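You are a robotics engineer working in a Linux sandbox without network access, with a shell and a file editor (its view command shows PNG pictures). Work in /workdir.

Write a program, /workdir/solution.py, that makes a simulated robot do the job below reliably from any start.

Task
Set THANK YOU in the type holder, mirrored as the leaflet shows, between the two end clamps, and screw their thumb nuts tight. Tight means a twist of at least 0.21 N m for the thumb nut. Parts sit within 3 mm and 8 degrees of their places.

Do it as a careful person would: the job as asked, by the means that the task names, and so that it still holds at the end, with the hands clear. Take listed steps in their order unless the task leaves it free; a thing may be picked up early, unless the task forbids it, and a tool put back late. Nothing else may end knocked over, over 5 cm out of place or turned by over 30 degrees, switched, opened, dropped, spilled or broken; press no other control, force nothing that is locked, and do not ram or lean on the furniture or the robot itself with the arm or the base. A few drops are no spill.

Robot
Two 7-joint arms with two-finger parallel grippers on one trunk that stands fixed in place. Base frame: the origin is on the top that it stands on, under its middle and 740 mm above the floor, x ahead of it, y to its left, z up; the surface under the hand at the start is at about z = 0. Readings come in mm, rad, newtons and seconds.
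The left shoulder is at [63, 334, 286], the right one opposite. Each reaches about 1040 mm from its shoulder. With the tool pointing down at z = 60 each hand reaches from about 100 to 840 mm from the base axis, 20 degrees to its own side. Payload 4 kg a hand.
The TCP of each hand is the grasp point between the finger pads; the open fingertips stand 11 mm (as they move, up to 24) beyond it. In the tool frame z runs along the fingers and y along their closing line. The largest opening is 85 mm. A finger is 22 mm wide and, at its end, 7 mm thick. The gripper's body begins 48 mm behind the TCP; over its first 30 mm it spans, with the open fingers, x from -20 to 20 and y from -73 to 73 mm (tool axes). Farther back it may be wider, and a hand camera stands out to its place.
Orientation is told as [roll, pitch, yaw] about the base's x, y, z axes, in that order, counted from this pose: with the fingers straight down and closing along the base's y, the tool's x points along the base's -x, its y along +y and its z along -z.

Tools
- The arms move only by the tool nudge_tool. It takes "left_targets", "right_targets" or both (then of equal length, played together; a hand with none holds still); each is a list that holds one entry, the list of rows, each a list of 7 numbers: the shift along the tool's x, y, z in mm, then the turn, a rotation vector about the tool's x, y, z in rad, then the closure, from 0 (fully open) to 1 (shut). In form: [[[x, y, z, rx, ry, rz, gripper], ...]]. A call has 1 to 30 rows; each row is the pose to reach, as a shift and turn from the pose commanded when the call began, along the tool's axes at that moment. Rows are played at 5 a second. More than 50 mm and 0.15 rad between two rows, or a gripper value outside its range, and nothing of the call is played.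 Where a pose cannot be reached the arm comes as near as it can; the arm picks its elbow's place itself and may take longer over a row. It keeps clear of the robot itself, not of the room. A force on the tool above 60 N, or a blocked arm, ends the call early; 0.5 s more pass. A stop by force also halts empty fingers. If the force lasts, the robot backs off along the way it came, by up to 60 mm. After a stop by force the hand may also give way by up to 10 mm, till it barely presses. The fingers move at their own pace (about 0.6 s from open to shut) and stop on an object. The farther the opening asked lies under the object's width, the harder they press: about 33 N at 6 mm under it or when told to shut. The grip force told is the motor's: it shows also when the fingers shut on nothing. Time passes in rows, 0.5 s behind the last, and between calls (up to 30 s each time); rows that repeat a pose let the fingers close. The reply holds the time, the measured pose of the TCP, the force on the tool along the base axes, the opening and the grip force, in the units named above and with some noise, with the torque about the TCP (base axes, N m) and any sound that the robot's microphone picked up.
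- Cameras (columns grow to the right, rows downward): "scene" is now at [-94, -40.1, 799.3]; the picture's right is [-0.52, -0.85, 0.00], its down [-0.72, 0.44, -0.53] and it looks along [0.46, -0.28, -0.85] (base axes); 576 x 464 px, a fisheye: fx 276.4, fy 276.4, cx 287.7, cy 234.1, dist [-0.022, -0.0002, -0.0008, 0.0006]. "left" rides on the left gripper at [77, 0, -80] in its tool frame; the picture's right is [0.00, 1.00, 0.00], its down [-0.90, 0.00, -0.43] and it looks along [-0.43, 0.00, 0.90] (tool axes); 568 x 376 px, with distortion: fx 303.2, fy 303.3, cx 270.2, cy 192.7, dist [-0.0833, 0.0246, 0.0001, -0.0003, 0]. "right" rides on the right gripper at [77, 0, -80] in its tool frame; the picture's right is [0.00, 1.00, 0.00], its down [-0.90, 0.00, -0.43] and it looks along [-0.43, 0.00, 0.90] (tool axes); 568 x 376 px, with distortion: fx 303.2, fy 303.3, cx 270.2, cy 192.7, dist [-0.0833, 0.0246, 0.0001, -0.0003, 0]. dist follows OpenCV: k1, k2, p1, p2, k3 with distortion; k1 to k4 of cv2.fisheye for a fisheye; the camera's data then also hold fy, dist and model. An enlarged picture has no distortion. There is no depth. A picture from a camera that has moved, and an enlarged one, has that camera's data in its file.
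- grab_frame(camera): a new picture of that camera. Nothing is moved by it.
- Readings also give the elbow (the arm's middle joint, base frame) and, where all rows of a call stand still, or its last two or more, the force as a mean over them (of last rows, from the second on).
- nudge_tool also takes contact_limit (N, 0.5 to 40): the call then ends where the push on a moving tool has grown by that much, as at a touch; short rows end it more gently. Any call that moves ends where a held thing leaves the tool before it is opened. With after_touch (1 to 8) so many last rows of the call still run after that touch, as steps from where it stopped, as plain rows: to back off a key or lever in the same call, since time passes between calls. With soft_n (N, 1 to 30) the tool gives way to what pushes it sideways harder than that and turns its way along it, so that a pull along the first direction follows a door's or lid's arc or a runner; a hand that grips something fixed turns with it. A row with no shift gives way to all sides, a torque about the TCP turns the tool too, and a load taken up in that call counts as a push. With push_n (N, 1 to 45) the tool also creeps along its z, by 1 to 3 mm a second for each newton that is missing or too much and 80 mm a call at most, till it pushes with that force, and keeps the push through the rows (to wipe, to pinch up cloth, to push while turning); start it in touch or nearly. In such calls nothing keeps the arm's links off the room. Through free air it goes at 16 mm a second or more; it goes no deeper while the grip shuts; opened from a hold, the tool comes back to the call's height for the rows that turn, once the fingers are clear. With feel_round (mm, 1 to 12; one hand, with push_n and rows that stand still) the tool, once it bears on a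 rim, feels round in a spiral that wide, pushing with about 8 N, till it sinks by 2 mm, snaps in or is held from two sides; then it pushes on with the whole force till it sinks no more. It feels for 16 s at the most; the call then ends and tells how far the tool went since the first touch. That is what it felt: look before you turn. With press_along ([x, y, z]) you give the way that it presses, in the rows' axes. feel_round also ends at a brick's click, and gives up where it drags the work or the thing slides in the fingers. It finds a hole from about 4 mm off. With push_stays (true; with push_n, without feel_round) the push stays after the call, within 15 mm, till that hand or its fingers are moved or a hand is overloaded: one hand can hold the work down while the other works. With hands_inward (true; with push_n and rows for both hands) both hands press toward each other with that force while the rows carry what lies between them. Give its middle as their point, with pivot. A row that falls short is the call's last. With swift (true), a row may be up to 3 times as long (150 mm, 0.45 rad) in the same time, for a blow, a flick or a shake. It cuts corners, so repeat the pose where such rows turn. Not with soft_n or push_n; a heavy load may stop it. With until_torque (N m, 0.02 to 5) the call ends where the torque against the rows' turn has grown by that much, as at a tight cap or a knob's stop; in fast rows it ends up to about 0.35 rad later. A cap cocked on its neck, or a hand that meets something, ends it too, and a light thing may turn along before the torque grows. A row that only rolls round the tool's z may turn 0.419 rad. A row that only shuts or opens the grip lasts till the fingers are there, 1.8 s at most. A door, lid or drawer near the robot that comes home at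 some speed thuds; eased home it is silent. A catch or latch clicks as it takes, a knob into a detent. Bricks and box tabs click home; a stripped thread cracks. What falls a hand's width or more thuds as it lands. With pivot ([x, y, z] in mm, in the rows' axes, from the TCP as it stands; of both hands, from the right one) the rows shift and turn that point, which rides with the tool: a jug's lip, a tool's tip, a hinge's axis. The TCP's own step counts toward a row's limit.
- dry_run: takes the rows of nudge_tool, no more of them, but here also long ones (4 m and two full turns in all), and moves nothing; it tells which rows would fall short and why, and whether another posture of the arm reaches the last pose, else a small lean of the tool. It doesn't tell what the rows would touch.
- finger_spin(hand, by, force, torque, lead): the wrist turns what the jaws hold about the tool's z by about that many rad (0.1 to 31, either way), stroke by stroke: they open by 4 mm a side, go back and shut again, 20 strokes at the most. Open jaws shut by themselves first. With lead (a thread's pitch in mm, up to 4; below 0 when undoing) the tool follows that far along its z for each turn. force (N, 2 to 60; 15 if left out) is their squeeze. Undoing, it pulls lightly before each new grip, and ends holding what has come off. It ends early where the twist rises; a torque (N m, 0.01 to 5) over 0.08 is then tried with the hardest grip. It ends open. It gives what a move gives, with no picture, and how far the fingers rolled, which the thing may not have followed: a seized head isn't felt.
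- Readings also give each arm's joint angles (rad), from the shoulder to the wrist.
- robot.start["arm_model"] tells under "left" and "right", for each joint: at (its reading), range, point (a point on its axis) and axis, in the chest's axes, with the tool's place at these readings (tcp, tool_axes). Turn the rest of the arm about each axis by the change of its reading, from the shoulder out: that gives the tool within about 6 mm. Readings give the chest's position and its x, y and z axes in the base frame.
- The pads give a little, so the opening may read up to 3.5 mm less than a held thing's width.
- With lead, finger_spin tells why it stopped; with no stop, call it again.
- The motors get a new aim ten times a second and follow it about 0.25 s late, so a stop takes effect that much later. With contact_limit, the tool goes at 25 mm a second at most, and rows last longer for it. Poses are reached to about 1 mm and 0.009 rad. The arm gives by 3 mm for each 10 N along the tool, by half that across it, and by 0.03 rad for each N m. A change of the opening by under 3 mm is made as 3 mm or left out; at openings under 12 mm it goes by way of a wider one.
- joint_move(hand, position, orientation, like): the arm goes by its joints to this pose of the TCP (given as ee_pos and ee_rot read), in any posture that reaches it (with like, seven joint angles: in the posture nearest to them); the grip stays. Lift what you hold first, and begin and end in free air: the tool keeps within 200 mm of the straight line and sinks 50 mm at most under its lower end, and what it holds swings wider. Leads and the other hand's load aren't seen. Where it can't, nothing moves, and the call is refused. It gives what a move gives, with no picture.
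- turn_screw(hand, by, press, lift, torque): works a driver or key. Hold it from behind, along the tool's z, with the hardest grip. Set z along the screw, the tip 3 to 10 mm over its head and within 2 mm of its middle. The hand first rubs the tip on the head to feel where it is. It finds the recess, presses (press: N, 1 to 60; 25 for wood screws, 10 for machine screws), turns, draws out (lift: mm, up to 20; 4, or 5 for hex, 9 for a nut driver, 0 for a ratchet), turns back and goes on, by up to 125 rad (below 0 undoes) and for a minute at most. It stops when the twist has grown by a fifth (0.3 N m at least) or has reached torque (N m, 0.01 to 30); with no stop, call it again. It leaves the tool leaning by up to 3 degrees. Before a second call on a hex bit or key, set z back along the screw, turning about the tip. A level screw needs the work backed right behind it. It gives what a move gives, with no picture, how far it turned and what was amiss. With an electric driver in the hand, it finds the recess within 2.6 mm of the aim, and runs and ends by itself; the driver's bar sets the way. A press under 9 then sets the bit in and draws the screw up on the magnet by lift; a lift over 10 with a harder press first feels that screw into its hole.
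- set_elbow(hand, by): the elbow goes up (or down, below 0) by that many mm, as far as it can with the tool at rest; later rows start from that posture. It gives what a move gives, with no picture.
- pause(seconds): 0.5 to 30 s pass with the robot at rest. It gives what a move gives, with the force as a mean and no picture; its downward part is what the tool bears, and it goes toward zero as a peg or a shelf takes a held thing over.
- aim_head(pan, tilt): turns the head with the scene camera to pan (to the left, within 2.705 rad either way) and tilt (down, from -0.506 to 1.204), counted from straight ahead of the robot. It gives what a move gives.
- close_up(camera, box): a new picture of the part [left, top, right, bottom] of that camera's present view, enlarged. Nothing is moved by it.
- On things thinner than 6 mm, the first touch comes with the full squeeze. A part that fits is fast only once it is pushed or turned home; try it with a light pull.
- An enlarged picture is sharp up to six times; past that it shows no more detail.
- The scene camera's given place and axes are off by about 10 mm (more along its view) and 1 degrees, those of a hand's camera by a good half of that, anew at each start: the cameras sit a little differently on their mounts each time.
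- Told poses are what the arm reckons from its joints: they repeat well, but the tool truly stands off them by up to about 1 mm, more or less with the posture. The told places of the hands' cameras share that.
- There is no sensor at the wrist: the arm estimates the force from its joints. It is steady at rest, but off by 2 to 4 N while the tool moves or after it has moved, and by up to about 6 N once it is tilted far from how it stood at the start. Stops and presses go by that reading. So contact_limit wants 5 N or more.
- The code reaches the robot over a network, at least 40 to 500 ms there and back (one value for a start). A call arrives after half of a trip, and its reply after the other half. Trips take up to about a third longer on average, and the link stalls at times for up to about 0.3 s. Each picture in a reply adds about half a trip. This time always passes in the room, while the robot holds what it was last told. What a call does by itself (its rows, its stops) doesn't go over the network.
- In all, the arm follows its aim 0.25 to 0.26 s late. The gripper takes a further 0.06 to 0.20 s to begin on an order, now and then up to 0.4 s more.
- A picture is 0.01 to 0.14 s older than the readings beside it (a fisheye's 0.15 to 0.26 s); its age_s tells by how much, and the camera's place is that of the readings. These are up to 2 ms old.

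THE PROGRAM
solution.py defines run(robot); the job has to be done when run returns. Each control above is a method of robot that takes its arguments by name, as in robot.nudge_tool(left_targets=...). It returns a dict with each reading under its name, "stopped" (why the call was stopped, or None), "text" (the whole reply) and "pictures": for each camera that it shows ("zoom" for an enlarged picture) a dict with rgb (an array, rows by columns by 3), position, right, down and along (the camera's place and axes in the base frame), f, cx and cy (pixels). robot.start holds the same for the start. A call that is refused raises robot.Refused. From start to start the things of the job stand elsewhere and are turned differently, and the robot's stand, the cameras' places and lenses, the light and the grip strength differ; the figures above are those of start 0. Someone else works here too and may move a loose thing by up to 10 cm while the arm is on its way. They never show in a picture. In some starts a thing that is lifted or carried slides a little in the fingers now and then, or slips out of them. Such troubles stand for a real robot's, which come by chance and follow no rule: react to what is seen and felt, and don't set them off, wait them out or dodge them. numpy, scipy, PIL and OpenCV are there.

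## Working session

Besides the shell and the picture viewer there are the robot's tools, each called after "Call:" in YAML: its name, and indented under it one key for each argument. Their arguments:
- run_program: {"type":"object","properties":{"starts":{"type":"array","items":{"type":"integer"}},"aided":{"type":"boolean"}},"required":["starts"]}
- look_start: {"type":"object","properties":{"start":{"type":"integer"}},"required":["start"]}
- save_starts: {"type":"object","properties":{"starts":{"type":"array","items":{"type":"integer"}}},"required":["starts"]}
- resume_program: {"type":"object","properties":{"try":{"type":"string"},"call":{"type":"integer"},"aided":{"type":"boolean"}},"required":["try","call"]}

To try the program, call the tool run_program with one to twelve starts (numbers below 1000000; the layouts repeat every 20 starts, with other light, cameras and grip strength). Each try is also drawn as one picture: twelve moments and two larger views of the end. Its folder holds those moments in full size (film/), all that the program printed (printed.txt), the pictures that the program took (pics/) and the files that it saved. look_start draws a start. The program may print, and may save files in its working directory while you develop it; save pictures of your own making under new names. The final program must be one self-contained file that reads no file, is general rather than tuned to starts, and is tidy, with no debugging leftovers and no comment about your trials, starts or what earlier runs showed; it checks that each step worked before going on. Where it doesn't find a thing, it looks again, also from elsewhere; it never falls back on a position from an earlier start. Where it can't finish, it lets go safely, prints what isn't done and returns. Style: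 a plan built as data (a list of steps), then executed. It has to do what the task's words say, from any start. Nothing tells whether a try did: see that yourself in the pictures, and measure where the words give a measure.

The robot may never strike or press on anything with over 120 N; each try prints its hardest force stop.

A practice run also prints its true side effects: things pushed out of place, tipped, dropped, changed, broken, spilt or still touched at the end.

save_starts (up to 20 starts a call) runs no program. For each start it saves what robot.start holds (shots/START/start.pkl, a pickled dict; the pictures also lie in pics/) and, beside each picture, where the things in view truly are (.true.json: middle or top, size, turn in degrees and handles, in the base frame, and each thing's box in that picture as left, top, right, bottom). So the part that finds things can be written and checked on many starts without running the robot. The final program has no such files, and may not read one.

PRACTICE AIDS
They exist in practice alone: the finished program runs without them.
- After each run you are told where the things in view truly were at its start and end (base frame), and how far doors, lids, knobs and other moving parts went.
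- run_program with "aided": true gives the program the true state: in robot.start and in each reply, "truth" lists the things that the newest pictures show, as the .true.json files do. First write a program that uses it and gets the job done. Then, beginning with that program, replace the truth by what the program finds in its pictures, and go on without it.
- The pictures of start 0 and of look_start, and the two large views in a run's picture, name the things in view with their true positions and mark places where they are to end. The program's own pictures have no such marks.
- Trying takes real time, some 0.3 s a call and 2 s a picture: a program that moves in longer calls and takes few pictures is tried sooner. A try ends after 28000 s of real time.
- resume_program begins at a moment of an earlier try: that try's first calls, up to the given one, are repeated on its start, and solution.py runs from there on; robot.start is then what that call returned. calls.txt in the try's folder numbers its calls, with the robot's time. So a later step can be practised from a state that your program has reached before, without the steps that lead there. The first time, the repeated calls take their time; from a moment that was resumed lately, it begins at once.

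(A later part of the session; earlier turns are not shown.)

```bash
cd /workdir && cat src/d_room.py
```

```text
# ---------------------------------------------------------------------------------- planning

HOLDER_BOXES = [(0, 0, 124, 56, PLATE_TOP), (0, 0, 142, 11, PLATE_TOP), (0, 0, 59, 12, RAIL_TOP),
                (0, 50, 78, 5, RAIL_TOP), (0, -50, 78, 5, RAIL_TOP),
                (STUD_X, 0, 4, 4, STUD_TOP), (-STUD_X, 0, 4, 4, STUD_TOP)]
TABLE_CELLS = grid(np.arange(-550, 551, 50), np.arange(-350, 351, 50), 15).reshape(-1, 3)
FREE_SPOTS = grid(np.arange(-300, 301, 60), np.arange(-250, 111, 60)).reshape(-1, 3)
PITCHES = np.arange(-4, 5) * 0.2
TABLE = Solid(frame(z=-50), (2000, 2000, 50))
PLAY = 10.0  # the fingers open by this much more than a part is wide


@dataclass
class Hold:
    arm: Arm
    part: Part
    grip: np.ndarray  # the hand's frame in the part's
    width: float

    def pose(self, place):
        return self.arm.unwound(place @ self.grip)

    def corners(self):
        """Points on the part, as balls in the hand's frame."""
        points = [(x + u * a, v * b, z) for x, a, b in self.part.shape.boxes
                  for u in (-1, 0, 1) for v in (-1, 0, 1) for z in (3, self.part.shape.height)]
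        return np.c_[apply(inv(self.grip), points), np.zeros(len(points))]

    def balls(self):
        return np.vstack([hand_balls(round(self.width + PLAY)), self.corners()])


def effort(hold, goal):
    """A rough measure in seconds, by which plain, near and well seen holds come first."""
    arm, pick, put = hold.arm, hold.pose(hold.part.place), hold.pose(goal)
    awkwardness = 8 * abs(pick[4]) + 3 * max(arm.strain(pick), arm.strain(put)) ** 2
    return travel(arm.pose, above(pick), above(put)) + awkwardness + hold.part.seen_from / 300


def paths(arm, start, end):
    """Paths between two poses: the plain arc, then detours, the shortest first."""
    start, end = arm.polar(start), arm.polar(end)
    yield arm.arcs([start, end])
    dice = np.random.default_rng(0)

    def raised(polar, height):
        return np.r_[polar[:2], max(polar[2], height), polar[3:]]

    def astray(share):
        polar = dice.normal(start + (end - start) * share, (0.2, 90, 0, 1, 0.15))
        return np.r_[polar[:2], dice.uniform(CARRY, HIGH + 30), polar[3:]]

    detours = [[np.r_[start[:3], end[3:]]], [np.r_[end[:3], start[3:]]], [raised(end, start[2])],
               [raised(start, end[2])], [raised(start, HIGH), raised(end, HIGH)]]
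    detours += [[np.r_[polar[0], radius, 135, roll, 0] for polar in (start, end)]
                for radius in (225, 245) for roll in (start[3], end[3], -2, -1, 0, 1, 2)]
    detours += [[astray(0.5)] for _ in range(100)] + [[astray(0.15), astray(0.85)] for _ in range(400)]
    yield from sorted((arm.arcs([start, *vias, end]) for vias in detours
                       if all(arm.strain(via) < 1 for via in arm.poses(vias))), key=len)


class Room:
    """What is known of the table, and the ways that the arms can take over it."""

    def __init__(self, arms):
        self.arms = arms
        self.fixed = POST + [arm.column for arm in arms]
        self.holder, self.furniture = None, []
        self.loose, self.placed = [], {}
        self.unseen = np.ones(len(TABLE_CELLS), bool)
        self.barred = []

    @property
    def obstacles(self):
        return self.fixed + self.furniture

    def furnish(self, views):
        leaflet, _ = max((find_leaflet(view, self.holder) for view in views), key=lambda found: found[1])
        wall, _ = max((find_wall(view, self.holder) for view in views), key=lambda found: found[1])
        sheet = leaflet @ frame(0, -7, 0, pi / 2, -pi / 3)
        self.furniture = [Solid(sheet @ frame(150, 0, -20), (150, 210, 20), 8),
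                          Solid(leaflet @ frame(0, 155, 125), (210, 35, 130), 8),
                          Solid(wall @ frame(0, 200, 500), (2000, 200, 1000))]

    def holder_solids(self):
        return [Solid(self.holder @ frame(x, y, top / 2), (a, b, top / 2)) for x, y, a, b, top in HOLDER_BOXES]

    def neighbours(self, place, but=None):
        """The low things round a place."""
        parts = [part for part in (*self.loose, *self.placed.values())
                 if part is not but and apart(part.place, place) < 150]
        return [solid for part in parts for solid in part.solids()] + self.holder_solids()

    def parts(self, kind):
        return [part for part in self.loose if part.kind == kind]

    def on_holder(self, place):
        x, y, _ = apply(inv(self.holder), place[:3, 3])
        return abs(x) < 128 and abs(y) < 60

    def is_free(self, spot, but):
        return clearance(np.r_[spot[:2, 3], 5, 70], self.neighbours(spot, but) + self.obstacles) > 0

    # What the pictures show

    def in_sight(self, eye, points, solids, radius=0.0):
        """For each point, whether a cone of that radius from the eye to it is clear of the solids."""
        points = np.reshape(points, (-1, 1, 3))
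        lengths = norm(points - eye, axis=-1, keepdims=True)
        shares = 45 / lengths + (1 - 45 / lengths) * np.linspace(0, 1, 24)[:, None]
        rays = eye + shares * (points - eye)
        return np.all([(solid.distance(rays) > radius * shares[..., 0]).all(1) for solid in solids], axis=0)

    def in_plain_view(self, view, points, solids):
        points = np.reshape(points, (-1, 3))
        around = points[:, None] + grid([-25, 25], [-25, 25]).reshape(-1, 3)
        sharp = norm(points - view.eye, axis=1) ** 2 / view.eye[2] < 1.9 * view.picture["f"]
        return sharp & np.isfinite(view.colours(around)).all((1, 2)) & self.in_sight(view.eye, points, solids, 20)

    def notice(self, view, base, screens=None):
        """Takes the parts in a picture into the list.  Given what may screen parts, strikes out the missing."""
        if screens is not None:
            screens = screens + self.obstacles
            self.unseen &= ~self.in_plain_view(view, apply(base, TABLE_CELLS), screens)
            self.loose = [part for part in self.loose if self.on_holder(part.place)
                          or not self.in_plain_view(view, part.top, screens)[0]]
        seen = []
        for _, part in sorted((hit for family in FAMILIES for hit in match(view, base, family)),
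                              key=lambda hit: -hit[0]):
            if all(apart(part.place, other.place) > 25 for other in seen):
                seen.append(part)
                if not self.on_holder(part.place) and self.in_sight(view.eye, part.top, self.obstacles)[0]:
                    self.enter(part, view)

    def enter(self, part, view):
        part.seen_from = norm(view.eye - part.top)
        same = [other for other in self.loose if apart(part.place, other.place) < 30]
        if all(part.seen_from < max(other.seen_from, 300) for other in same):
            self.loose = [other for other in self.loose if other not in same] + [part]

    def lose(self, place):
        """Marks the table round a place as to be looked at anew."""
        self.unseen |= norm(apply(self.holder, TABLE_CELLS)[:, :2] - place[:2, 3], axis=1) < 150

    # Ways

    def easy(self, arm, joints, path, others=(), elbow_free=False):
        """For each pose of a path, whether the joints are off their ends and the links are clear."""
        postures, links = arm.follow(joints, path, elbow_free)
        least_spare, least_gap = (0.02, 0) if elbow_free else (0.06, 8)
        off_ends = (arm.spare(postures) > np.minimum(least_spare, arm.spare(joints) - 0.03)).all(1)
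        solids = [solid for solid in (*self.obstacles, *others) if solid is not arm.column]
        gaps = np.min([solid.distance(links[..., :3]).min(1) for solid in solids], axis=0) - LINK
        return off_ends & (gaps > least_gap) & (np.abs(postures[:, 2] - joints[2]) < 0.8)

    def way(self, arm, start, end, balls, others=()):
        """The poses of the quickest clear way between two, or None."""
        solids = [*self.obstacles, *others]
        margin = min(20, clearance(place_balls([start, end], balls), solids) - 1)
        clear = (path for path in paths(arm, start, end) if clearance(place_balls(path, balls), solids) > margin
                 and clearance(place_balls(subdivide([start, *path], 15), balls), solids) > margin)
        joints = arm.posture(start)
        return next((path for path in clear if self.easy(arm, joints, path, others)[1:].all()), None)

    def allows(self, arm, poses, balls, margin):
        """Whether the arm can go straight through the poses."""
        if max(map(arm.strain, poses)) > 1:
            return False
        if any(arm is other and travel(poses[0], pose) < 0.15 for other, pose in self.barred):
            return False
        if clearance(place_balls(np.linspace(poses[0], poses[-1], 5), balls), self.obstacles) < margin:
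            return False
        joints = arm.posture(poses[0])
        return arm.spare(joints).min() > 0.09 and self.easy(arm, joints, np.array(poses)).all()

    def fits(self, hold, place, low_things=()):
        """Whether the hand can come down to the part, or with it, at that place."""
        pose, balls = hold.pose(place), hold.balls()
        return (clearance(place_balls(np.linspace(pose, above(pose), 7), balls), low_things) > 0.9
                and self.allows(hold.arm, [above(pose), pose], balls, 4))

    def holds(self, part, any_way=False):
        """The holds by which a part can be taken: those to put it in by, or any."""
        shape, low_things = part.shape, self.neighbours(part.place, part) + [TABLE]
        for arm, (x, turn, width, direct), pitch in itertools.product(self.arms, shape.holds, PITCHES):
            if any_way or (direct and not pitch):
                tips = frame(x, 0, shape.tip_height + 11 * abs(np.sin(pitch)), turn, pitch)
                hold = Hold(arm, part, tips @ frame(z=tip_depth(width)), width)
                if self.fits(hold, part.place, low_things):
                    yield hold

    def goals(self, hold, step):
        """The frames in which the hold can put its part in place."""
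        symmetry = hold.part.shape.symmetry
        for yaw in np.arange(symmetry) * 2 * pi / symmetry:
            goal = hold.arm.holder @ frame(*step.place) @ frame(yaw=yaw)
            if step.action != "screw" or 0.6 < hold.arm.polar(hold.pose(goal))[3] < 2.2:
                yield goal

    def spots(self, holder, but):
        """Frames on the table in which a part can be laid down."""
        places = [holder @ frame(*spot) for spot in FREE_SPOTS]
        return [place @ frame(yaw=yaw) for place in places if self.is_free(place, but)
                for yaw in np.arange(0.2, 2 * pi, pi / 3)]

    def can_carry(self, hold, goal):
        arm, pick, put = hold.arm, above(hold.pose(hold.part.place)), above(hold.pose(goal))
        return self.fits(hold, goal) and self.way(arm, pick, put, hold.balls()) is not None

    def can_fetch(self, hold):
        return self.way(hold.arm, hold.arm.pose, above(hold.pose(hold.part.place)), hold.balls()) is not None

    def is_handy(self, part, step):
        """Whether a part can be put in place with ease from where it lies."""
        return any(self.can_carry(hold, goal) for hold in self.holds(part)
                   if not hold.arm.strain(hold.pose(part.place)) for goal in self.goals(hold, step))

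    def plan(self, step):
        """A hold, the part's goal, and whether that is its place in the holder and not just a handier one."""
        parts = self.parts(step.kind)
        transfers = [(hold, goal) for part in parts for hold in self.holds(part) for goal in self.goals(hold, step)]
        for hold, goal in sorted(transfers, key=lambda transfer: effort(*transfer)):
            if self.can_carry(hold, goal) and self.can_fetch(hold):
                return hold, goal, True
        holds = [hold for part in parts for hold in self.holds(part, any_way=True)]
        for hold in sorted(holds, key=lambda hold: effort(hold, hold.part.place))[:12]:
            spots = [spot for spot in self.spots(hold.arm.holder, hold.part) if hold.arm.strain(hold.pose(spot)) < 0.6]
            if self.can_fetch(hold):
                handy = (spot for spot in sorted(spots, key=lambda spot: effort(hold, spot))
                         if self.fits(hold, spot) and self.is_handy(Part(step.kind, spot), step))
                for spot in itertools.islice(handy, 5):
                    if self.can_carry(hold, spot):
                        return hold, spot, False
        return None

    def outlooks(self, point, heights):
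        """Arms and poses from which a hand's camera has the point in the middle, the handiest first."""
        choices = [(arm, arm.unwound(frame(*point[:2], height, yaw) @ frame(39 - 0.48 * height)))
                   for arm in self.arms for height in heights for yaw in np.arange(0, 2 * pi, pi / 6)]
        for arm, pose in sorted(choices, key=lambda choice: travel(choice[0].pose, choice[1])):
            if (self.in_sight(apply(frame(*pose), CAMERA), point, self.obstacles, 10)[0]
                    and self.allows(arm, [pose], hand_balls(FULL_OPENING), 20)):
                yield arm, pose

    def rests(self, arm):
        """Poses high over the table and away from the holder, the handiest first."""
        roll, outward = np.clip(arm.polar(arm.pose)[3], -1.5, 1.5), np.sign(arm.shoulder[1])
        poses = arm.poses([(outward * bearing, radius, HIGH, roll, 0)
                           for radius in (360, 460) for bearing in np.arange(-0.7, 2.6, 0.25)])
        for pose in sorted(poses, key=lambda pose: travel(arm.pose, pose)):
            x, y, _ = apply(inv(self.holder), pose[:3])
            if abs(x) < 800 and np.hypot(x, y) > 280 and self.allows(arm, [pose], hand_balls(FULL_OPENING), 30):
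                yield pose
```

```bash
cd /workdir && cat src/e_job.py
```

```text
# ---------------------------------------------------------------------------------- the work

# The hand's x, z and yaw in the holder's frame for the views by which its camera is calibrated.
CALIBRATION_VIEWS = [(-50, 220, 0), (-100, 110, 0), (100, 110, 0), (100, 110, pi), (-100, 110, pi), (50, 220, pi)]
HOLDER_FIT = ([15, 15, 8, 0.02, 0.02, 0.03], (15, 5, 2))
STANDING_FIT = ([3, 3, 0.1, 0.002, 0.002, 0.1], (3, 1.5, 1.2))
HELD_FIT = ([2, 2, 1, 0.01, 0.05, 0.02], (3, 1.5, 1.2))
LOW = 62.0  # the height of the TCP at which the fingertips are just above a block on the table
ATTEMPTS = 8


class Job:
    def __init__(self, robot):
        self.robot = robot
        self.arms = [Arm(robot, name) for name in ("left", "right")]
        self.room = Room(self.arms)
        self.scene_mount = np.eye(4)
        self.hold = None

    # Getting about

    def other(self, arm):
        return self.arms[arm is self.arms[0]]

    def follow(self, arm, path):
        """Plays a path.  The elbow drifts aside as the hand turns, and is raised again when need be."""
        raised = False
        while len(path):
            easy = self.room.easy(arm, arm.joints, path[:ROWS], self.other(arm).solids(), elbow_free=True)
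            stretch = path[:len(easy) if easy.all() else np.argmin(easy)]
            passable = len(stretch) and arm.would_pass(stretch)
            if passable:
                hindrance = arm.play(stretch)
                if hindrance:
                    raise Setback(f"the {arm.name} arm was stopped on its way: {hindrance}")
                path = path[len(stretch):]
            elif raised:
                self.room.barred.append((arm, path[-1]))
                raise Setback(f"the {arm.name} arm cannot go the way that was planned")
            raised = not (passable and easy.all()) or arm.swivel(arm.joints) > 0.4
            if raised:
                arm.raise_elbow()

    def travel(self, arm, pose, balls=hand_balls(FULL_OPENING)):
        path = self.room.way(arm, arm.pose, pose, balls)
        if path is None:
            self.room.barred.append((arm, pose))
            raise Setback(f"the {arm.name} arm has no clear way")
        sweep = [arm.follow(arm.posture(arm.pose), path)[1], place_balls([*path, above(pose, 30)], balls)]
        self.make_room(self.other(arm), np.vstack([part.reshape(-1, 4) for part in sweep]))
        self.follow(arm, path)

    def make_room(self, arm, sweep):
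        """Takes an arm out of the way of the other."""
        gap = clearance(sweep, arm.solids())
        if gap < 60:
            gaps = [(min(clearance(sweep, arm.solids(pose)), 90), pose) for pose in self.room.rests(arm)]
            self.rest(arm, [pose for wider, pose in sorted(gaps, key=lambda pair: -pair[0]) if wider > gap + 10])
        if clearance(sweep, arm.solids()) < 5:
            raise Setback(f"the {arm.name} arm is in the way")

    def rest(self, arm, poses):
        for pose in itertools.islice(poses, 5):
            path = self.room.way(arm, arm.pose, pose, hand_balls(round(arm.width)), self.other(arm).solids())
            if path is not None:
                return self.follow(arm, path)

    def views_of(self, point, heights):
        """Views of a point by the hands' cameras, each from another side."""
        tried = []
        while True:
            choices = ((arm, pose) for arm, pose in self.room.outlooks(point, heights)
                       if all(abs(wrap(pose[3] - yaw)) > 1 for yaw in tried))
            arm, pose = next(choices, (None, None))
            if arm is None:
                return
            tried.append(pose[3])
            with suppress(Setback):
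                self.travel(arm, pose)
                yield arm, arm.look()

    # Finding things

    def scene(self):
        return View(self.robot.grab_frame(camera="scene")["pictures"]["scene"], self.scene_mount)

    def scene_tiles(self, scene):
        """Enlarged pictures that cover the table."""
        tiles, size = [], scene.rgb.shape[1::-1]
        for x, y in itertools.product((-380, 0, 380), (-160, 160)):
            corners = scene.pixels(apply(self.room.holder, grid([x - 230, x + 230], [y - 200, y + 200]))).reshape(-1, 2)
            low, high = np.clip([corners.min(0), corners.max(0)], 0, size)
            if (high - low).min() > 20:
                with suppress(self.robot.Refused):
                    reply = self.robot.close_up(camera="scene", box=[*map(int, low), *map(int, high)])
                    tiles.append(reply["pictures"]["zoom"])
        return tiles

    def spot_holder(self):
        """A view of the scene that shows the holder, and the holder's frame in it."""
        scene = View(self.robot.start["pictures"]["scene"], self.scene_mount)
        for pan in (0, -0.6, 0.6, None):
            holder = find_holder(scene)
            if holder is not None:
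                return scene, holder
            if pan is not None:
                self.robot.aim_head(pan=pan, tilt=1.0)
                scene = self.scene()
        raise Setback("the type holder is not to be seen")

    def overlook_holder(self):
        """The holder's frame as a hand's camera sees it from high up."""
        for _, view in self.views_of(self.room.holder[:3, 3], [HIGH]):
            guess = find_holder(view)
            if guess is None or travel(pose_of(inv(guess) @ self.room.holder), np.zeros(5)) > 0.4:
                guess = self.room.holder
            _, share, traced = fit(view, HOLDER_EDGES, guess, *HOLDER_FIT)
            if share > 0.5:
                return calibrate([view], [traced], guess, HAND_MOUNT, FREE_ON_TABLE)[1]
        raise Setback("the hands' cameras do not find the type holder")

    def calibrate_hand(self, arm):
        """Finds the mount of the hand's camera and the holder's frame.  Returns the pictures taken."""
        room, views, traces = self.room, [], []
        for x, z, yaw in CALIBRATION_VIEWS:
            polar = arm.polar(arm.unwound(room.holder @ frame(x, 0, z, yaw)))
            choices = [arm.poses(polar + (0, out, up, turn, 0)) for out, up, turn in sorted(
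                itertools.product((0, 40, -40, 80, -80, -120, -160), (0, 50), (0, 0.5, -0.5)),
                key=lambda change: norm(np.multiply(change, (1, 1, 100))))]
            pose = next((pose for pose in choices if room.allows(arm, [pose], hand_balls(FULL_OPENING), 20)), None)
            if pose is not None:
                with suppress(Setback):
                    self.travel(arm, pose)
                    view = arm.look()
                    _, share, traced = fit(view, HOLDER_EDGES, room.holder, *HOLDER_FIT)
                    if share > 0.25:
                        views.append(view)
                        traces.append(traced)
        if len(views) >= 3:
            mount, holder, _ = calibrate(views, traces, room.holder, HAND_MOUNT, FREE_ON_TABLE)
            views = [View(view.picture, mount) for view in views]
            traces = [trace(view, HOLDER_EDGES, holder, 2) for view in views]
            mount, holder, error = calibrate(views, traces, holder, HAND_MOUNT, FREE_ON_TABLE)
            if error < 0.5:
                arm.mount, arm.holder = mount, holder
                return [view.picture for view in views]
        print(f"The {arm.name} hand's camera could not be calibrated, so that hand is left out.")
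        return []

    def survey(self):
        room = self.room
        for arm in self.arms:
            if arm.pose[2] < HIGH:
                arm.move(above(arm.pose, HIGH))
        scene, room.holder = self.spot_holder()
        traced = fit(scene, HOLDER_EDGES, room.holder, HOLDER_FIT[0], (15, 8, 6))[2]
        tiles = self.scene_tiles(scene)
        room.furnish([scene])

        def align(holder):
            room.holder = holder
            self.scene_mount = calibrate([scene], [traced], holder, SCENE_MOUNT, np.full(6, 1e-4))[0]
            room.furnish([View(scene.picture, self.scene_mount)])

        for arm in self.arms:
            if arm.joints[1] < 0:
                arm.unfold(next(room.rests(arm), arm.pose))
        align(self.overlook_holder())
        pictures = {}
        for arm in sorted(self.arms, key=lambda arm: apart(arm.hand, room.holder)):
            pictures[arm] = self.calibrate_hand(arm)
            if pictures[arm]:
                align(arm.holder)
        room.arms = [arm for arm in self.arms if pictures[arm]]
        for tile in tiles:
            room.notice(View(tile, self.scene_mount), room.holder)
        for arm in room.arms:
            for picture in pictures[arm][::5]:
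                room.notice(View(picture, arm.mount), arm.holder)

    def take_in(self, view, base):
        screens = [solid for arm in self.arms for solid in arm.solids()]
        if self.hold:
            screens += Part(self.hold.part.kind, self.hold.arm.hand @ inv(self.hold.grip)).solids()
        self.room.notice(view, base, screens)

    def search(self, kind):
        """Looks for a part from the head, then with the hands wherever the table has not been seen."""
        room = self.room
        for thorough in (False, True):
            room.unseen |= thorough
            if not thorough:
                for tile in self.scene_tiles(self.scene()):
                    self.take_in(View(tile, self.scene_mount), room.holder)
            while not room.parts(kind) and room.unseen.any():
                cells = apply(room.holder, TABLE_CELLS)
                crowds = (norm(cells[:, None] - cells[room.unseen], axis=-1) < 160).sum(1)
                index = np.argmax(crowds * room.unseen)
                room.unseen[index] = False
                for arm, view in itertools.islice(self.views_of(cells[index], [220, HIGH]), 1):
                    self.take_in(view, arm.holder)
            if room.parts(kind):
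                return
        raise Setback(f"no {kind} is to be found")

    # Handling parts

    def inspect(self, hold):
        """Looks at the part under the hand.  Returns whether it is still about there, and can be taken so."""
        room, arm, old = self.room, hold.arm, hold.part
        view = arm.look()
        room.loose.remove(old)
        self.take_in(view, arm.holder)
        part = min(room.parts(old.kind), key=lambda part: apart(part.place, old.place), default=None)
        if part is None or apart(part.place, old.place) > 20:
            room.lose(old.place)
            return False
        place, share, _ = fit(view, part.shape.edges, part.place, *STANDING_FIT)
        x, y, _, yaw, _ = pose_of(place if share > 0.5 else part.place)
        old_yaw = pose_of(old.place)[3]
        turn = wrap(yaw - old_yaw, 2 * pi / part.shape.symmetry)
        part.place, hold.part = frame(x, y, part.place[2, 3], old_yaw + turn), part
        return abs(turn) < 0.3 and room.fits(hold, part.place, room.neighbours(part.place, part))

    def pick_up(self, hold):
        arm, pose = hold.arm, hold.pose(hold.part.place)
        if not arm.feel(above(pose, pose[2] + 25), pose):
            raise Setback(f"the fingers met something on the way down to the {hold.part.kind}")
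        arm.set_opening(0)
        if abs(arm.width - hold.width) > 2.5:
            arm.set_opening(hold.width + PLAY)
            raise Setback(f"the fingers did not shut on the {hold.part.kind}")
        self.room.loose.remove(hold.part)
        self.hold = hold
        arm.go(above(pose))

    def check_hold(self):
        """Measures how the part sits in the fingers.  Returns the view."""
        hold, arm = self.hold, self.hold.arm
        if abs(arm.width - hold.width) > 2.5:
            raise Setback(f"the {hold.part.kind} has slipped")
        view = arm.look()
        place, share, _ = fit(view, hold.part.shape.edges, arm.hand @ inv(hold.grip), *HELD_FIT, pose_of(hold.grip)[3])
        if share < 0.5:
            raise Setback(f"the {hold.part.kind} does not sit in the fingers as it should")
        hold.grip = inv(place) @ arm.hand
        return view

    def check_stand(self, level):
        """Measures the hold more closely, now that the part is known to stand at that level."""
        hold, arm = self.hold, self.hold.arm
        view, place = arm.look(), arm.hand @ inv(hold.grip)
        ray = Part(hold.part.kind, place).top - view.eye
        guess = frame(*place[:3, 3] + ray * (level - place[2, 3]) / ray[2], pose_of(place)[3])
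        place, share, _ = fit(view, hold.part.shape.edges, guess, *STANDING_FIT)
        if share > 0.5:
            hold.grip = inv(place) @ arm.hand

    def lower(self, goal, *offsets):
        """Takes the part slowly through offsets (x, z) from its goal.  Returns how high above that it ends."""
        hold, arm = self.hold, self.hold.arm
        if offsets:
            arm.feel(*(hold.pose(arm.holder @ frame(x, 0, z) @ inv(arm.holder) @ goal) for x, z in offsets))
        return (arm.hand @ inv(hold.grip))[2, 3] - goal[2, 3]

    def let_go(self):
        hold, self.hold = self.hold, None
        hold.arm.set_opening(hold.width + PLAY)

    def lift(self, arm):
        if arm.pose[2] < CARRY - 3:
            arm.go(above(arm.pose))

    def lay_down(self, spot):
        """Lays the part on the table, if the spot is free."""
        hold = self.hold
        self.take_in(hold.arm.look(), hold.arm.holder)
        if not self.room.is_free(spot, None):
            raise Setback("the spot on the table is taken")
        self.lower(spot, (0, 25), (0, -1))
        self.let_go()
        self.room.loose.append(Part(hold.part.kind, spot))
        self.lift(hold.arm)

    # The three actions; each begins with the part held over its goal

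    def hang(self, step, goal, depth=2.5):
        """Puts the part's hole over the stud and lowers it till it is less than depth above its goal."""
        arm = self.hold.arm
        for _ in range(3):
            self.check_hold()
            height = self.lower(goal, (0, STUD_TOP - step.place[2] + 5), (0, depth - 3.5))
            if height > depth:
                arm.stay(2, push_n=10, feel_round=3)
                height = self.lower(goal)
            if height < depth:
                return self.let_go()
            self.lift(arm)
        raise Setback(f"the {step.kind} does not go over the stud")

    def set(self, step, goal):
        """Lowers the block a little to the right of its place, and slides it against its neighbour."""
        arm, lead = self.hold.arm, min(3, COLUMNS[-1] - step.place[0])
        over_rails = RAIL_TOP - PLATE_TOP + 3
        self.check_hold()
        for _ in range(4):
            height = self.lower(goal, (3, 35), (3, over_rails), (lead, over_rails), (lead, -2.5))
            if height < 5:
                self.check_stand(PLATE_TOP)
                self.lower(goal, (0, 0))
                return self.let_go()
            if height < over_rails + 2:
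                self.check_stand(RAIL_TOP)
                self.lift(arm)
            else:
                self.lift(arm)
                self.check_hold()
        raise Setback(f"the {step.kind} block does not go down between the rails")

    def screw(self, step, goal):
        arm = self.hold.arm
        self.hang(step, goal, depth=10)
        for _ in range(6):
            if arm.spin():
                return
        raise Setback("the nut does not come tight")

    def verify(self, arm, step, goal):
        self.lift(arm)
        part = Part(step.kind, goal)
        part.place, share, _ = fit(arm.look(), part.shape.edges, goal, *STANDING_FIT)
        error = untwist(inv(goal) @ part.place)
        if share < 0.5 or norm(error[:3]) > 3 or norm(error[3:]) > 0.12:
            raise Setback(f"the {step.kind} does not sit in its place")
        self.room.placed[step] = part

    # The plan

    def attempt(self, step):
        """Puts a part in place, or does what must come first: finds it, or lays it where it is handier."""
        room = self.room
        if not room.parts(step.kind):
            self.search(step.kind)
        plan = room.plan(step)
        if plan is None:
            raise Setback(f"there is no way to take the {step.kind}")
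        hold, goal, final = plan
        arm = hold.arm
        arm.opening = hold.width + PLAY
        self.travel(arm, above(hold.pose(hold.part.place)), hold.balls())
        if self.inspect(hold):
            self.pick_up(hold)
            self.travel(arm, above(hold.pose(goal)), hold.balls())
            if final:
                getattr(self, step.action)(step, goal)
                self.verify(arm, step, goal)
            else:
                self.lay_down(goal)

    def recover(self):
        """Gets the hands empty and up."""
        hold = self.hold
        if hold and hold.arm.width < 15:
            self.room.lose(hold.arm.hand)
            self.let_go()
        for arm in self.arms:
            self.lift(arm)
        if self.hold:
            spots = sorted(self.room.spots(hold.arm.holder, None), key=lambda spot: travel(hold.arm.pose, hold.pose(spot)))
            for spot in itertools.islice((spot for spot in spots if self.room.fits(hold, spot)), 1):
                self.travel(hold.arm, above(hold.pose(spot)), hold.balls())
                self.lay_down(spot)

    def carry_out(self, step):
        for _ in range(ATTEMPTS):
            try:
                self.recover()
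                if not self.hold:
                    self.attempt(step)
            except Setback as setback:
                print(f"Setback: {setback}.")
            if step in self.room.placed:
                print(f"Done: {step}.")
                return True
        return False

    def finish(self):
        for _ in range(3):
            with suppress(Setback):
                self.recover()
        for arm in self.arms:
            if arm.pose[2] < HIGH - 50:
                with suppress(Setback):
                    self.rest(arm, self.room.rests(arm))


def run(robot):
    job = Job(robot)
    try:
        job.survey()
    except Setback as setback:
        print(f"Nothing is done: {setback}.")
        return
    for step in PLAN:
        if not job.carry_out(step):
            break
    job.finish()
    for step in PLAN:
        if step not in job.room.placed:
            print(f"Not done: {step}.")
```

```bash
cd /workdir; ls runs | tail -20; ls runs/017_start2 | head; awk '/^\[100 /,/^\[135 /' runs/017_start2/printed.txt | cut -c1-260 | head -80
```

```text
004_start1
005_start1
006_start1
007_start1
008_start1
009_start1
010_start1
011_start1
012_start1
013_start1
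014_start1
015_start1
016_start1
016_start3
017_start0
017_start16
017_start19
017_start2
017_start5
017_start8
calls.txt
film
film.png
pics
pics.pkl
printed.txt
solution.py
[100 t222 r353] nudge r 3  [257.0, -518.5, 91.6] [-0.002, -0.202, 2.199] F [0.0, -0.8, -0.2] w 36.5 q [-0.4   0.47  0.54  2.2  -0.35  0.77  0.25] 1.3 
[101 t222 r356] notice U[329, -499, 135] clamp[246, -506, -54] | A H K N O T U Y clamp heart heart nut nut unseen 141 cpu 1.7
[101 t222 r356] fit share 0.84 n 107 d [-2.67 -0.68 -0.06  0.04 -0.17  0.33] at [ 244.02 -504.42    0.27   -0.94] cpu 0.0
[102 t229 r364] nudge r 17 {'contact_limit': 14} [247.1, -508.0, 27.8] [0.0, -0.204, 2.206] F [-0.4, -1.0, -0.2] w 36.5 q [-0.5   0.62  0.41  2.29 -0.5   0.54  0.38] 7.7 
[103 t231 r366] nudge r 1  [247.3, -508.2, 28.1] [0.0, -0.203, 2.206] F [-0.4, -1.1, -0.2] w 25.9 q [-0.5   0.62  0.4   2.29 -0.5   0.54  0.38] 2.7 
[104 t232 r369] nudge r 2  [254.5, -518.7, 91.6] [-0.002, -0.201, 2.206] F [0.1, -0.5, -1.8] w 25.9 q [-0.39  0.47  0.56  2.21 -0.35  0.77  0.27] 2.7 
[106 t234 r374] nudge r 4  [378.0, -406.8, 91.2] [0.002, -0.2, 1.775] F [0.6, -0.1, -2.4] w 25.9 q [ 0.01  0.51  0.55  2.12 -0.58  0.8  -0.41] 3.5 
[107 t234 r378] notice  | A H K N O T U Y heart heart nut nut unseen 134 cpu 2.1
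[108 t242 r390] nudge r 18 {'contact_limit': 14} [375.2, -395.6, 27.9] [-0.002, -0.202, 1.766] F [0.9, -1.4, 1.2] w 25.9 q [-0.07  0.65  0.41  2.19 -0.76  0.61 -0.26] 11.8 
[108 t242 r390] lower ((0, 25), (0, -1)) -> -0.2 part [-0.31  0.19 -0.21  0.1   0.18 -0.26] cpu 0.0
[109 t244 r393] nudge r 1  [375.2, -395.5, 26.8] [-0.002, -0.202, 1.766] F [0.4, -1.5, -0.2] w 36.5 q [-0.07  0.65  0.41  2.19 -0.77  0.61 -0.26] 3.3 
[110 t245 r395] nudge r 2  [377.8, -408.9, 92.1] [-0.005, -0.201, 1.766] F [0.3, -0.9, 0.3] w 36.5 q [ 0.01  0.51  0.57  2.13 -0.6   0.81 -0.39] 1.8 
[110 t245 r395] plan hang the clamp at x 100, y 0: right final pick [ 374.2  -391.24   26.4     1.77    0.  ] put [ 324.3  -251.19   38.23    1.57    0.  ] cpu 0.1
[112 t248 r398] nudge r 2  [374.0, -391.9, 91.9] [-0.005, 0.0, 1.77] F [0.4, -0.5, 0.4] w 36.5 q [ 0.3   0.45  0.65  2.24 -0.5   0.59 -0.64] 1.9 
[113 t248 r401] notice clamp[374, -391, -81] | A H K N O T U Y clamp heart heart nut nut unseen 133 cpu 1.3
[113 t248 r401] fit share 0.75 n 101 d [-0.76 -0.22 -0.04  0.01 -0.09  1.95] at [ 373.88 -390.55    0.24   -1.38] cpu 0.0
[114 t254 r407] nudge r 18 {'contact_limit': 14} [373.8, -391.0, 25.9] [0.0, 0.009, 1.764] F [0.4, -0.7, 0.7] w 36.5 q [ 0.13  0.61  0.44  2.29 -0.71  0.37 -0.47] 6.5 
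[115 t256 r409] nudge r 1  [373.8, -390.9, 26.1] [0.0, 0.009, 1.764] F [0.5, -0.6, 1.0] w 25.9 q [ 0.13  0.61  0.44  2.29 -0.71  0.37 -0.47] 2.2 
[116 t257 r413] nudge r 2  [373.4, -390.8, 91.4] [-0.003, 0.0, 1.763] F [0.1, -0.4, -1.4] w 25.9 q [ 0.3   0.45  0.65  2.24 -0.5   0.59 -0.65] 3.9 
[118 t260 r418] nudge r 4  [324.0, -251.2, 91.8] [0.004, 0.002, 1.569] F [-0.5, 0.1, -0.9] w 0.0 q [ 0.86  0.39  0.74  2.37 -0.52  0.54 -1.28] 3.9 ['stopped in row 4 (right hand): the held thing left the tool; the commanded pose is now the measured one']
Setback: the right arm was stopped on its way: stopped in row 4 (right hand): the held thing left the tool; the commanded pose is now the measured one.
[119 t261 r420] nudge r 1  [324.0, -251.1, 91.7] [0.004, 0.002, 1.569] F [-0.1, 0.0, -0.9] w 36.0 q [ 0.86  0.39  0.73  2.37 -0.52  0.54 -1.28] 1.3 
[119 t261 r420] SEARCH clamp
[126 t261 r435] notice nut[359, 100, -90] | A H K N O T U Y heart heart nut nut unseen 160 cpu 0.9
[126 t261 r436] notice heart[424, 110, 36] O[495, 85, -81] nut[360, 101, -90] | A H K N O T U Y heart heart nut nut unseen 159 cpu 1.2
[126 t261 r438] notice N[169, -52, 45] K[110, -252, -171] T[174, -290, -99] A[191, -233, -45] | A H K N O T U Y heart heart nut nut unseen 136 cpu 2.0
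[126 t261 r442] notice A[193, -233, -45] H[421, -158, -18] | A H K N O T U Y heart heart nut nut unseen 134 cpu 3.4
[126 t261 r443] notice T[174, -290, -99] | A H K N O T U Y heart heart nut nut unseen 134 cpu 1.9
[126 t261 r446] notice A[192, -233, -45] | A H K N O T U Y heart heart nut nut unseen 132 cpu 2.5
[128 t283 r466] nudge r 11  [523.5, -617.4, 220.4] [-0.002, 0.002, 1.573] F [-0.1, -0.7, -0.7] w 36.0 q [-0.15  0.7   0.77  1.28 -0.48  1.34 -0.66] 5.4 
[129 t285 r468] set_e r 0 {'by': 300} [523.7, -616.9, 220.7] [-0.002, 0.004, 1.573] F [0.0, -0.3, 0.2] w 36.0 q [-0.3   0.64  0.46  1.28 -0.28  1.28 -0.8 ] 2.4 ['right hand out of reach, approached as far as the arm can: row 1']
[130 t285 r472] notice U[331, -499, 135] nut[519, -490, -90] K[117, -256, -171] | A H K N O T U Y heart heart nut nut unseen 93 cpu 2.3
[132 t292 r480] nudge r 8  [424.9, -369.2, 331.0] [-0.004, 0.002, 1.573] F [1.3, 0.3, -0.2] w 36.0 q [ 0.25  0.14  0.42  1.64 -0.06  1.37 -1.39] 3.5 
[133 t292 r487] notice heart[427, 104, 27] H[423, -161, -18] A[195, -236, -45] T[180, -292, -99] Y[417, -299, 153] K[116, -254, -171] O[497, 80, -72] nut[365, 88, -90] | A H K N O T U Y heart heart nut nut unseen 62 cpu 4.9
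[135 t304 r500] nudge r 13  [184.1, -772.4, 329.9] [0.002, 0.0, 0.377] F [0.6, -0.2, -0.4] w 36.0 q [-0.75  0.44  0.88  1.36 -0.33  1.5  -1.16] 5.9 
```

```bash
cd /workdir && cat ed.py dbg.py mont.py; ls tmp; cat tmp/t_det.py; nproc; free -g
```

```text
def sub(f,a,b):
    f='/workdir/src/'+f; s=open(f).read(); assert s.count(a)==1,(f,a,s.count(a)); open(f,'w').write(s.replace(a,b))
import numpy as np, cv2
def overlay(S,v,edges,place,traced=None,sc=2,crop=True):
    im=cv2.resize(np.ascontiguousarray(v.picture['rgb'][...,::-1]),None,fx=sc,fy=sc,interpolation=cv2.INTER_CUBIC)
    xy,n=edges[:,:2],edges[:,2:4]; facing=((S.apply(np.linalg.inv(place),v.eye)[:2]-xy)*n).sum(1)>0
    z=np.where(facing,edges[:,5],edges[:,4]); ok=np.isfinite(z)
    px=(v.pixels(S.apply(place,np.c_[xy,z][ok]))+.5)*sc-.5
    for p in px: cv2.circle(im,tuple(np.round(p*16).astype(int)),16,(0,255,0),-1,cv2.LINE_AA,4)
    if traced is not None:
        for p in (v.pixels(S.apply(v.camera,traced[:,5:]))+.5)*sc-.5: cv2.circle(im,tuple(np.round(p*16).astype(int)),12,(255,0,255),-1,cv2.LINE_AA,4)
    if crop:
        c=px.mean(0); r=max(np.ptp(px,axis=0).max()*0.65,20); im=cv2.getRectSubPix(im,(int(2*r),int(2*r)),tuple(c))
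    return im
import sys, cv2, numpy as np
def mont(ims, cols, out, labels=None):
    h=max(i.shape[0] for i in ims); w=max(i.shape[1] for i in ims)
    rows=(len(ims)+cols-1)//cols
    M=np.zeros((rows*h,cols*w,3),np.uint8)
    for k,i in enumerate(ims):
        if i.ndim==2: i=cv2.cvtColor(i,cv2.COLOR_GRAY2BGR)
        i=np.ascontiguousarray(i).copy()
        if labels: cv2.putText(i,str(labels[k]),(3,14),0,0.45,(0,255,255),1)
        M[k//cols*h:k//cols*h+i.shape[0],k%cols*w:k%cols*w+i.shape[1]]=i
    cv2.imwrite(out,M)
if __name__=='__main__':
    out,cols=sys.argv[1],int(sys.argv[2]); fs=sys.argv[3:]
    sc=1
    if fs[0].startswith('x'): sc=float(fs[0][1:]); fs=fs[1:]
    ims=[cv2.imread(f) for f in fs]
    if sc!=1: ims=[cv2.resize(i,None,fx=sc,fy=sc,interpolation=cv2.INTER_AREA if sc<1 else cv2.INTER_CUBIC) for i in ims]
    mont(ims,cols,out,[f.split('/')[-1][:-4] if 'shots' not in f else f.split('/')[1] for f in fs])
a.png
b.png
ba0.npy
ba0.py
ba1.npy
ba1.py
ba2.npy
ba2.py
ba3.py
ba4.py
ba5.py
holders.pkl
kin.py
lay.py
lay2.py
m.png
p1.txt
p2.txt
post.py
scene_mounts.pkl
t_cal.py
t_cal2.py
t_cam.py
t_det.py
t_hand.py
t_hand2.py
t_plan.py
t_plan2.py
t_pole.py
t_scene.py
t_sw.py
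import sys,json,time,pickle; sys.path.insert(0,'/workdir')
from sol import *
np.set_printoptions(suppress=True,linewidth=200)
M,HH=pickle.load(open('tmp/scene_mounts.pkl','rb'))
def kind(t):
    n=t['name'].split(); return n[1].upper() if n[0]=='letter' else 'heart' if n[0]=='heart' else n[-1]
for s in (0,1,2,3,4,5,6,7):
    d=pickle.load(open(f'shots/{s}/start.pkl','rb')); T=json.load(open(f'shots/{s}/pics/000_scene.true.json'))['things']
    for cam in ('left','right'):
        v=View(d['pictures'][cam],np.eye(4)); t=time.time(); out=[]
        for fam in FAMILIES:
            for lk,p in match(v,HH[s],fam):
                n=min(T,key=lambda t:norm(p.place[:2,3]-t['centre'][:2])); dd=norm(p.place[:2,3]-n['centre'][:2])
                if apply(inv(HH[s]),p.place[:3,3])[1]>150 and dd>30: continue
                out.append(f"{p.kind}:{lk:.2f}"+('' if dd<30 and kind(n)==p.kind else f"!{kind(n) if dd<30 else ''}"))
        print(s,cam,round(time.time()-t,1),' '.join(out),'|',[kind(t) for t in json.load(open(f'shots/{s}/pics/000_{cam}.true.json'))['things'] if 'box' in t])
2
               total        used        free      shared  buff/cache   available
Mem:               3           0           3           0           0           3
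Swap:              0           0           0
```

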